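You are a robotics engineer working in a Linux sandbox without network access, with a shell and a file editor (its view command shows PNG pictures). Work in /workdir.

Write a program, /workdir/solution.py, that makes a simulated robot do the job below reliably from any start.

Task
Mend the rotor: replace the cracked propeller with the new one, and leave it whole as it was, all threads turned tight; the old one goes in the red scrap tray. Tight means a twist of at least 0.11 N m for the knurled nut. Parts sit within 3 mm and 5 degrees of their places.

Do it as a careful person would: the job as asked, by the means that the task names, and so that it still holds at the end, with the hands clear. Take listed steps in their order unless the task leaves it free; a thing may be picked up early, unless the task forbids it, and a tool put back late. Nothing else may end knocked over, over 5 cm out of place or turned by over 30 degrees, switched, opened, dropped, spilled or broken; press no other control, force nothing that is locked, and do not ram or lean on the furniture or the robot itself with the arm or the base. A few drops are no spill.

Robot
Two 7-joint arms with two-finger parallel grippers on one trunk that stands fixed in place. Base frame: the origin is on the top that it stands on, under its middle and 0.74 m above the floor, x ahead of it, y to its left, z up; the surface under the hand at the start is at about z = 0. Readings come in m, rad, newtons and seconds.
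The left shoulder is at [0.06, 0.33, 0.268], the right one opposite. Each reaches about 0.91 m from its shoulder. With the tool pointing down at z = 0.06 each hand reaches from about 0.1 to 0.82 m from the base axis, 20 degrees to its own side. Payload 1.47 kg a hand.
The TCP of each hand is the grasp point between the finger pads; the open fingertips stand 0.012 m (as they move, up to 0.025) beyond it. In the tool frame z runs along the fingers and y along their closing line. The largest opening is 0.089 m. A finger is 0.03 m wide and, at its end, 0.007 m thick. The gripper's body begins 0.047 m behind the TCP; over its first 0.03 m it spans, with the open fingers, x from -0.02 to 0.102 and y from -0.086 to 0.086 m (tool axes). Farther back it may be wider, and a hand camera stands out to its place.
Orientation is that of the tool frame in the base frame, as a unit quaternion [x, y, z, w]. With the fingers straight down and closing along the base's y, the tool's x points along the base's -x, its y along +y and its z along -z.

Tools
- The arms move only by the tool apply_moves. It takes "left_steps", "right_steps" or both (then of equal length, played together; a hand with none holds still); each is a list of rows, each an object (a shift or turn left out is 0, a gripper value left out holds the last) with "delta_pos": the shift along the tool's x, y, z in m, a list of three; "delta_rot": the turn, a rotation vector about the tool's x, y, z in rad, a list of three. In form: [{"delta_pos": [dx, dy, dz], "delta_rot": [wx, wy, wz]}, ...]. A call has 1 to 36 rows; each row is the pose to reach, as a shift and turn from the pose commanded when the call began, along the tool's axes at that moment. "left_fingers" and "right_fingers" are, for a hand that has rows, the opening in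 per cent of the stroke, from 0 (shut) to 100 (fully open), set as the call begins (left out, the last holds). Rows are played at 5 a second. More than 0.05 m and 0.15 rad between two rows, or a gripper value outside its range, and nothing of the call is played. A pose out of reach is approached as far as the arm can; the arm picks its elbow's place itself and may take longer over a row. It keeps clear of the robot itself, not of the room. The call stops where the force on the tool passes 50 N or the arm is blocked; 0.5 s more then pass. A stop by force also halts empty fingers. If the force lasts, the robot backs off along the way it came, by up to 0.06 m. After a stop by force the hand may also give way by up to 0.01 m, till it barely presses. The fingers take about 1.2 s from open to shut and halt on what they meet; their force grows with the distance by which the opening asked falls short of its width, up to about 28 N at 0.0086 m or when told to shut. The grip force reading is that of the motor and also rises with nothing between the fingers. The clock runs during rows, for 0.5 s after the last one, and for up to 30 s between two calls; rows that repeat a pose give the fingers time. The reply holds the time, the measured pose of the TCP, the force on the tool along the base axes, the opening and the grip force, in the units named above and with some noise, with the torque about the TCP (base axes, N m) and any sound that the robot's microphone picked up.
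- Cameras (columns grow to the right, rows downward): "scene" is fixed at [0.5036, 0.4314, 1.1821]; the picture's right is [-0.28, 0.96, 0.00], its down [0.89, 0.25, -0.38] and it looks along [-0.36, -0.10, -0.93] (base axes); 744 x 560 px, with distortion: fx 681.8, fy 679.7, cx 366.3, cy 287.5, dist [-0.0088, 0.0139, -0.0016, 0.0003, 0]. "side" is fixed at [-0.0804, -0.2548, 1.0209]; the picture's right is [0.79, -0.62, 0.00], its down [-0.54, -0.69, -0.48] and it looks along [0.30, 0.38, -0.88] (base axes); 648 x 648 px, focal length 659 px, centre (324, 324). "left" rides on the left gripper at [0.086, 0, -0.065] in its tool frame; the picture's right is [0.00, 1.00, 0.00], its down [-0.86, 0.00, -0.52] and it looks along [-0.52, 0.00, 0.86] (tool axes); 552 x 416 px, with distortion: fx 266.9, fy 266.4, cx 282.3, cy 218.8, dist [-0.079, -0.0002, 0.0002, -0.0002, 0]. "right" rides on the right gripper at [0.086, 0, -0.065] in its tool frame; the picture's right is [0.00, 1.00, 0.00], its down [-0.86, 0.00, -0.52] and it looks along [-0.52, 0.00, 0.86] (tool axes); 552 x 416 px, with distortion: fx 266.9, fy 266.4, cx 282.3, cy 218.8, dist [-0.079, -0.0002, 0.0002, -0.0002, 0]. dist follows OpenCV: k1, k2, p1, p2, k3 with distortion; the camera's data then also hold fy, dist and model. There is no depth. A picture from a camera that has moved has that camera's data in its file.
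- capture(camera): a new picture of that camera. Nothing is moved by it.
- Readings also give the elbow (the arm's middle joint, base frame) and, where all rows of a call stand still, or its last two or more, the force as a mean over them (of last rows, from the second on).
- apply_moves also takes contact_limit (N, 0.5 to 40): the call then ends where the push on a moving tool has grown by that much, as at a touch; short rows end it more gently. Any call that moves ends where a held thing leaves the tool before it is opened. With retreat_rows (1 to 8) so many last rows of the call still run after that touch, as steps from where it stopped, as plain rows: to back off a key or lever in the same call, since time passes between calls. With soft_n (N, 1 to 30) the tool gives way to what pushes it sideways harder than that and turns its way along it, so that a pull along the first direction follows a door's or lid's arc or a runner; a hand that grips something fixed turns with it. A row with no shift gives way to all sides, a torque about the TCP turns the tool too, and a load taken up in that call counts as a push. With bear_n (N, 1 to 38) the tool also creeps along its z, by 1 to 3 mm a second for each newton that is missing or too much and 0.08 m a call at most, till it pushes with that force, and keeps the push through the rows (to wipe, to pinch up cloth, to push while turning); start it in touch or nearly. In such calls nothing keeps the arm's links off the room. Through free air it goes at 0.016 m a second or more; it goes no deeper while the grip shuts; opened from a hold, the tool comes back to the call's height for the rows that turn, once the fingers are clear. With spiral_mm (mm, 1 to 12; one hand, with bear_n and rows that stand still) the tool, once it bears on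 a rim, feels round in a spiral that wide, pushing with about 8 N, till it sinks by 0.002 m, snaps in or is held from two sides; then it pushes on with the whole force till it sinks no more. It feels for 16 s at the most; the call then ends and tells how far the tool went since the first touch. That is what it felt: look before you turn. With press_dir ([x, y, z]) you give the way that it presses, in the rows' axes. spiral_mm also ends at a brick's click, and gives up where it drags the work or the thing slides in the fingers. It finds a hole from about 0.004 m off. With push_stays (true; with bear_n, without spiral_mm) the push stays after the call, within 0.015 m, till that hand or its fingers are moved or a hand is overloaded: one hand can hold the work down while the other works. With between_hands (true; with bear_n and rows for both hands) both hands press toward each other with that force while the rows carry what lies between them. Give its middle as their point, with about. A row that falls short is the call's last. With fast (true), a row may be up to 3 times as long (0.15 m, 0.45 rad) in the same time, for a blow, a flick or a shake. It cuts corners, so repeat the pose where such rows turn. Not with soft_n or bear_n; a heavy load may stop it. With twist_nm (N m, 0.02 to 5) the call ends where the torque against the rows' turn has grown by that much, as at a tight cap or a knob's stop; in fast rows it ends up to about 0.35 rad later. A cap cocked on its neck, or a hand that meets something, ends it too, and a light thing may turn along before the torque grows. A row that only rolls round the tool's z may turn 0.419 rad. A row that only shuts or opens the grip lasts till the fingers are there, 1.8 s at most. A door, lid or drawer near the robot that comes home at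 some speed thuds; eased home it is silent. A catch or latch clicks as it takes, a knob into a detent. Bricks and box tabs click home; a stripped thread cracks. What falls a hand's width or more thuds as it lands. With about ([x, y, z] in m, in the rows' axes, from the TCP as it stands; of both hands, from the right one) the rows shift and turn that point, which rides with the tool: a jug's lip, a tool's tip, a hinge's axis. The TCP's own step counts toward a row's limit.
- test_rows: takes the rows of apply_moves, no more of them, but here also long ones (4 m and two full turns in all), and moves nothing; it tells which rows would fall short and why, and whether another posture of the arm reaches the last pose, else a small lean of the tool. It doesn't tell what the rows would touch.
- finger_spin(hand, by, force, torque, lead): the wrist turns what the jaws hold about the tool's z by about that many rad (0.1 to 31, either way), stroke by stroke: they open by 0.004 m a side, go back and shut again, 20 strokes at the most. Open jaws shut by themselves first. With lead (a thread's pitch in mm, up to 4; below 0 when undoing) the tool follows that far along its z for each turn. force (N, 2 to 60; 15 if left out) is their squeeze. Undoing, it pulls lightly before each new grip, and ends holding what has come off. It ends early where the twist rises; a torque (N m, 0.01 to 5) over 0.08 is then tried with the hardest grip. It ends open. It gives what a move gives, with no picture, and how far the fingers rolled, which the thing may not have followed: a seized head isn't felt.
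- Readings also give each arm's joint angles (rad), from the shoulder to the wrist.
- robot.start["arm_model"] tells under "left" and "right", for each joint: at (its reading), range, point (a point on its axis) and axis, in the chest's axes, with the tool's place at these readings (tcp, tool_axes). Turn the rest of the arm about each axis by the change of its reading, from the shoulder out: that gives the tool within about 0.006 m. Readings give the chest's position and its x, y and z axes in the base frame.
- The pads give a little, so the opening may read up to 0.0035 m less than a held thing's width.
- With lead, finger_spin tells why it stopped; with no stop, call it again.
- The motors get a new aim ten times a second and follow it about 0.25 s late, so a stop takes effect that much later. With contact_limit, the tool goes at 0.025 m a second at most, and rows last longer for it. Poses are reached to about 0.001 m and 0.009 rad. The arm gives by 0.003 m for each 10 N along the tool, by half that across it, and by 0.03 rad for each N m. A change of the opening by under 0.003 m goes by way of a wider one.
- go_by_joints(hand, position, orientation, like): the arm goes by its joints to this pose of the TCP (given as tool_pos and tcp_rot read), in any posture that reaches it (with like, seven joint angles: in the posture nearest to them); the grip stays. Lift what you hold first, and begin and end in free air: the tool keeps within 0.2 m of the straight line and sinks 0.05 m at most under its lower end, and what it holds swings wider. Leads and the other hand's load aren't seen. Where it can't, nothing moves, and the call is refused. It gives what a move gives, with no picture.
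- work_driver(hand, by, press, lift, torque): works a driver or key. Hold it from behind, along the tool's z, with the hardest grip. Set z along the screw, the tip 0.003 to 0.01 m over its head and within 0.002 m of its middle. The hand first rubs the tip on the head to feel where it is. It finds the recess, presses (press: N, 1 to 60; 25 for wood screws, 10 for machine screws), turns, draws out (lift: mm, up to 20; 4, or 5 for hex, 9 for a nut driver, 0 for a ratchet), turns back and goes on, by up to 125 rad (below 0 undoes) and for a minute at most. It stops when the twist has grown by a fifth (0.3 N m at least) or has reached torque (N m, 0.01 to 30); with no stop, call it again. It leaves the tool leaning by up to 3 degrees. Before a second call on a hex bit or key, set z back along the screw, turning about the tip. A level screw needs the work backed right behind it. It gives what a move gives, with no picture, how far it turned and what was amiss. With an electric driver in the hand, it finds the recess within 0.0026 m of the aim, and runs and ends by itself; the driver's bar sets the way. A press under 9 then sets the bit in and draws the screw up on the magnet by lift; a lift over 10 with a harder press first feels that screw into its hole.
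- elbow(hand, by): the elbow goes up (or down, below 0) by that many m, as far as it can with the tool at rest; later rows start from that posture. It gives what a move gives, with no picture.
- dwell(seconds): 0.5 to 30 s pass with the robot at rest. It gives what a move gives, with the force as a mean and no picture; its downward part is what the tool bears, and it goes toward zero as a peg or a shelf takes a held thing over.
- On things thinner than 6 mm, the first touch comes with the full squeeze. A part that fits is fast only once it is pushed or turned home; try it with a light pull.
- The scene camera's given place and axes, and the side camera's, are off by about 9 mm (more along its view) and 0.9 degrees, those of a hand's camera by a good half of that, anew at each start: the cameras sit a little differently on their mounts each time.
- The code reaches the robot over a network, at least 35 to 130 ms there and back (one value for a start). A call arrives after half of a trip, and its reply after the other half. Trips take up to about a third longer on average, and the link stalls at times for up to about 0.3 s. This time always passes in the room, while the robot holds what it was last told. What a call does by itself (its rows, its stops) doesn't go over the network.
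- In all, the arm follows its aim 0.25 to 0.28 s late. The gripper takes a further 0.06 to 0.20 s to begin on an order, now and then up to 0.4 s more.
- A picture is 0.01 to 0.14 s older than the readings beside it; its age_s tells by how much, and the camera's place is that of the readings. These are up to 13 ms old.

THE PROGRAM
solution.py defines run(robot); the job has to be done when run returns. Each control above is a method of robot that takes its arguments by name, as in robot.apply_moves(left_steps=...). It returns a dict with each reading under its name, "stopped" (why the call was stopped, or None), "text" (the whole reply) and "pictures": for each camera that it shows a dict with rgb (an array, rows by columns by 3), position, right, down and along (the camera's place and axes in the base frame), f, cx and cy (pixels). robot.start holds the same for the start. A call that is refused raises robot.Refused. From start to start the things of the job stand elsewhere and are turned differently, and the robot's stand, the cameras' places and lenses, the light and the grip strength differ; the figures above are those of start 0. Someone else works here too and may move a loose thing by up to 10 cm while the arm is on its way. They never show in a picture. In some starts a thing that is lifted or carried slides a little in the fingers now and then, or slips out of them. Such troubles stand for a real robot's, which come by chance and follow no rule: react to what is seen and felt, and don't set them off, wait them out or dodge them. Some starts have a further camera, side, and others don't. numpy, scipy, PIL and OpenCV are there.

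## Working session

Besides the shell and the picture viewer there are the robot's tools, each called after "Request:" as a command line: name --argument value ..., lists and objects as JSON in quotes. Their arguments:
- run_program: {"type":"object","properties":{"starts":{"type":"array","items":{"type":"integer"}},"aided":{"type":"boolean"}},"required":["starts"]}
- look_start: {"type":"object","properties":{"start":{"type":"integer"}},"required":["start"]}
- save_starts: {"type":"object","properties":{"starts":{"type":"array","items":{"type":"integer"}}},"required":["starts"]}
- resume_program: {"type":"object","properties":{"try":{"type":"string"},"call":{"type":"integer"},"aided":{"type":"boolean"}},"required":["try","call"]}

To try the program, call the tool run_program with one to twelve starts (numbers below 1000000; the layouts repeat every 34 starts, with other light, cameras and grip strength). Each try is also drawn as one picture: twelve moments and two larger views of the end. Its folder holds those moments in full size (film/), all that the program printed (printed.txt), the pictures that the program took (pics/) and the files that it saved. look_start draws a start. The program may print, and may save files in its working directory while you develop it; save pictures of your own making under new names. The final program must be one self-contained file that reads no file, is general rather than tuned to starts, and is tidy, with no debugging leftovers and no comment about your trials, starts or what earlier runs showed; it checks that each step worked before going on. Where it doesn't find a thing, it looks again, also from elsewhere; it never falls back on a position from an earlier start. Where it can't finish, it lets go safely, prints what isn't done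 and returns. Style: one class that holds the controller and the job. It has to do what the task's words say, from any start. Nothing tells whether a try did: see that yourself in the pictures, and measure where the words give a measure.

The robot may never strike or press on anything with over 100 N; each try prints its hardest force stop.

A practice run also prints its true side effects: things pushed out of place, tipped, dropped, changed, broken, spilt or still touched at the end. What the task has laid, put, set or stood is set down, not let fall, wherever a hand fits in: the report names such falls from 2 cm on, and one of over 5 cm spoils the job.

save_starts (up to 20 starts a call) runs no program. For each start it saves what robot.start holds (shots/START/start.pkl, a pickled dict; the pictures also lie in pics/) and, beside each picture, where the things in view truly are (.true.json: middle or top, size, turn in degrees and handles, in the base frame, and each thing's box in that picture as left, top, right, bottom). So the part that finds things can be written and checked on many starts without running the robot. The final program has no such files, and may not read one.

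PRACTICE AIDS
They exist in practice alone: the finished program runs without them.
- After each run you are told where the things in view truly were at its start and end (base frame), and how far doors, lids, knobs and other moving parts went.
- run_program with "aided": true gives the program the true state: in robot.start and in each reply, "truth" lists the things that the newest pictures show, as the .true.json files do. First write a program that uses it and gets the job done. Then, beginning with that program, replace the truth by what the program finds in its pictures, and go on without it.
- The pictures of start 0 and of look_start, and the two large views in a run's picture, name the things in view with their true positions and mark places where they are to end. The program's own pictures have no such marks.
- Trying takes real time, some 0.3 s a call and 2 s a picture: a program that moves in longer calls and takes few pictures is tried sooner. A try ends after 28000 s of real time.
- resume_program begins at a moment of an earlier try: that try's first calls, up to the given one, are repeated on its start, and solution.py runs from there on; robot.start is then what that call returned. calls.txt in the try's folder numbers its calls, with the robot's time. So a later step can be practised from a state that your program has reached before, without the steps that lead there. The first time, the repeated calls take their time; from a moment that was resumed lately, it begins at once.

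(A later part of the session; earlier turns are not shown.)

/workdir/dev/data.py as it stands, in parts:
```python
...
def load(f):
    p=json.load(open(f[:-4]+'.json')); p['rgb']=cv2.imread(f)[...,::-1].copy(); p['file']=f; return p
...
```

```bash
cd /workdir && cat > dev/far.py <<'E'
import json, glob, numpy as np, os
base={'left':np.array([0.06,0.33]),'right':np.array([0.06,-0.33])}
for d in sorted(glob.glob('runs/069_start*')+glob.glob('runs/070_start*')):
    pts=[]
    for f in sorted(glob.glob(d+'/pics/*_[lr][ei]*.json'), key=lambda s:int(os.path.basename(s).split('_')[0])):
        if 'true' in f: continue
        m=json.load(open(f)); h=f.split('_')[-1][:-5]
        p=np.array(m['position']); a=np.array(m['along'])[:2]; a/=np.linalg.norm(a)
        if 0.115<p[2]<0.15:
            t=p[:2]+0.086*a
            if not any(np.linalg.norm(t-q)<0.02 and h==g for g,q in pts): pts.append((h,t))
    print(d[-4:], ' '.join(f'{h[0]}({t[0]:.2f},{t[1]:.2f}){np.linalg.norm(t-base[h]):.2f}' for h,t in pts))
E
python3 dev/far.py; ls -ld --time-style=full-iso runs/06[6-9]_start* runs/070_start* | awk '{print $7, $9}' | sed -n '1p;12p;13p;24p;25p;36p;$p'
```

```text
2030 r(0.38,-0.02)0.45 r(0.18,0.16)0.50 r(0.46,-0.04)0.49 r(0.44,0.06)0.54 l(0.44,0.07)0.46 l(0.23,0.69)0.40 r(0.19,0.01)0.37
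2031 r(0.40,-0.16)0.38 r(0.28,0.16)0.54 r(0.38,0.24)0.65 r(0.36,-0.10)0.38 l(0.36,-0.10)0.52 l(0.13,0.67)0.35 r(0.23,0.04)0.40
2032 r(0.40,0.04)0.50 r(0.30,-0.04)0.38 r(0.48,0.00)0.53 r(0.16,0.08)0.42 l(0.16,0.08)0.27 l(0.27,0.72)0.45 l(0.22,-0.16)0.51 l(0.12,0.09)0.24
2033 r(0.30,-0.26)0.25 r(0.30,0.08)0.48 r(0.38,0.08)0.52 r(0.22,0.24)0.59 r(0.26,-0.38)0.21
2034 r(0.30,0.18)0.56 r(0.38,-0.08)0.41 r(0.54,-0.04)0.56 r(0.28,0.06)0.45 l(0.28,0.06)0.35 l(0.15,0.64)0.33 l(0.23,-0.14)0.50 l(0.30,0.06)0.36 r(0.28,0.04)0.43
2035 r(0.28,0.08)0.47 r(0.18,0.16)0.51 r(0.40,-0.14)0.39 r(0.16,0.06)0.40 l(0.16,0.06)0.28 l(0.19,0.71)0.40 r(0.35,0.17)0.58
2036 r(0.38,-0.12)0.38 r(0.40,0.10)0.55 r(0.16,0.04)0.38 r(0.42,0.04)0.52 l(0.42,0.04)0.47 l(0.16,0.68)0.36 r(0.32,-0.03)0.40 r(0.34,0.00)0.43
2037 r(0.28,0.14)0.52 r(0.26,0.04)0.42 r(0.38,-0.12)0.38 r(0.32,0.00)0.42 l(0.32,0.00)0.42 l(0.14,0.66)0.34 r(0.18,0.02)0.37
2038 r(0.32,0.18)0.57 r(0.18,0.12)0.47 r(0.34,0.10)0.51 r(0.40,0.02)0.49 l(0.40,0.01)0.46 l(0.29,0.73)0.46 r(0.15,0.01)0.35
2039 r(0.20,0.02)0.38 r(0.46,-0.04)0.49 r(0.58,0.04)0.64 r(0.38,-0.04)0.43 l(0.38,-0.05)0.49 l(0.24,0.65)0.37 r(0.30,0.08)0.47
2040 r(0.38,0.04)0.49 r(0.20,0.02)0.38 r(0.40,-0.14)0.39 r(0.42,-0.04)0.46 l(0.42,-0.04)0.52 l(0.16,0.68)0.37 l(0.20,-0.09)0.44 r(0.36,-0.05)0.40
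2041 r(0.28,-0.02)0.38 r(0.36,-0.02)0.43 r(0.44,-0.04)0.48 r(0.40,0.06)0.52 l(0.40,0.07)0.43 l(0.18,0.69)0.38 l(0.17,-0.10)0.45 l(0.18,0.08)0.28 r(0.18,0.08)0.43
2042 r(0.34,0.18)0.58 r(0.24,0.06)0.43 r(0.16,0.06)0.40 l(0.16,0.06)0.29 l(0.29,0.70)0.43 r(0.30,-0.08)0.35
2043 r(0.40,0.18)0.61 r(0.42,-0.14)0.41 r(0.18,0.14)0.49 r(0.34,-0.06)0.39 l(0.34,-0.06)0.47 l(0.15,0.59)0.28 r(0.27,0.00)0.39
2044 r(0.32,0.12)0.52 r(0.18,0.12)0.47 r(0.60,0.06)0.67 r(0.40,0.02)0.49 l(0.39,0.02)0.45 l(0.16,0.69)0.37 l(0.26,-0.08)0.45 r(0.32,0.04)0.45 l(0.39,0.62)0.44 l(0.26,0.06)0.34 r(0.26,0.06)0.44
2045 r(0.32,0.14)0.54 r(0.42,0.08)0.55 r(0.42,-0.10)0.43 r(0.36,-0.04)0.42 l(0.36,-0.03)0.47 l(0.27,0.69)0.41 l(0.21,-0.04)0.40 l(0.46,-0.00)0.52 r(0.46,-0.00)0.52
2046 r(0.44,0.06)0.54 r(0.52,0.08)0.62 r(0.44,-0.04)0.48 r(0.36,0.06)0.49 l(0.36,0.07)0.40 l(0.17,0.69)0.38 l(0.20,-0.09)0.44
2047 r(0.28,-0.26)0.23 r(0.30,-0.34)0.24 r(0.28,-0.42)0.24 r(0.21,0.26)0.60 r(0.13,-0.58)0.26 r(0.34,-0.50)0.33
2048 r(0.18,0.16)0.50 r(0.40,-0.08)0.42 r(0.50,-0.02)0.54 r(0.30,0.08)0.47 l(0.30,0.08)0.34 l(0.28,0.69)0.42 r(0.24,-0.01)0.37
2049 r(0.46,-0.28)0.40 r(0.50,-0.40)0.45 r(0.50,-0.48)0.47 r(0.15,0.06)0.40 r(0.40,-0.54)0.40
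2050 r(0.36,0.22)0.63 r(0.28,-0.02)0.38 r(0.34,0.10)0.51 r(0.16,0.08)0.42 l(0.16,0.08)0.27 l(0.32,0.74)0.49 r(0.20,0.19)0.53
2051 r(0.26,0.06)0.44 r(0.50,-0.06)0.52 r(0.16,0.08)0.42 l(0.16,0.08)0.27 l(0.27,0.69)0.42 l(0.33,-0.15)0.55 r(0.31,-0.03)0.39 r(0.19,0.05)0.40
2052 r(0.38,-0.02)0.45 r(0.42,-0.20)0.38 r(0.40,0.10)0.55 r(0.46,-0.10)0.46 l(0.46,-0.10)0.59 l(0.18,0.61)0.31 l(0.27,-0.06)0.44
2053 r(0.18,0.12)0.47 r(0.42,-0.18)0.39 r(0.30,-0.04)0.38 r(0.38,-0.12)0.38 l(0.38,-0.12)0.55 l(0.31,0.64)0.39 r(0.23,0.02)0.39
14:08:14.633386958 runs/066_start2017
14:46:47.721283080 runs/067_start2028
14:48:33.325278338 runs/067_start2029
15:39:59.241139753 runs/069_start2039
15:38:11.293144601 runs/069_start2040
16:17:29.985038674 runs/070_start2051
16:00:52.517083469 runs/070_start2053
```

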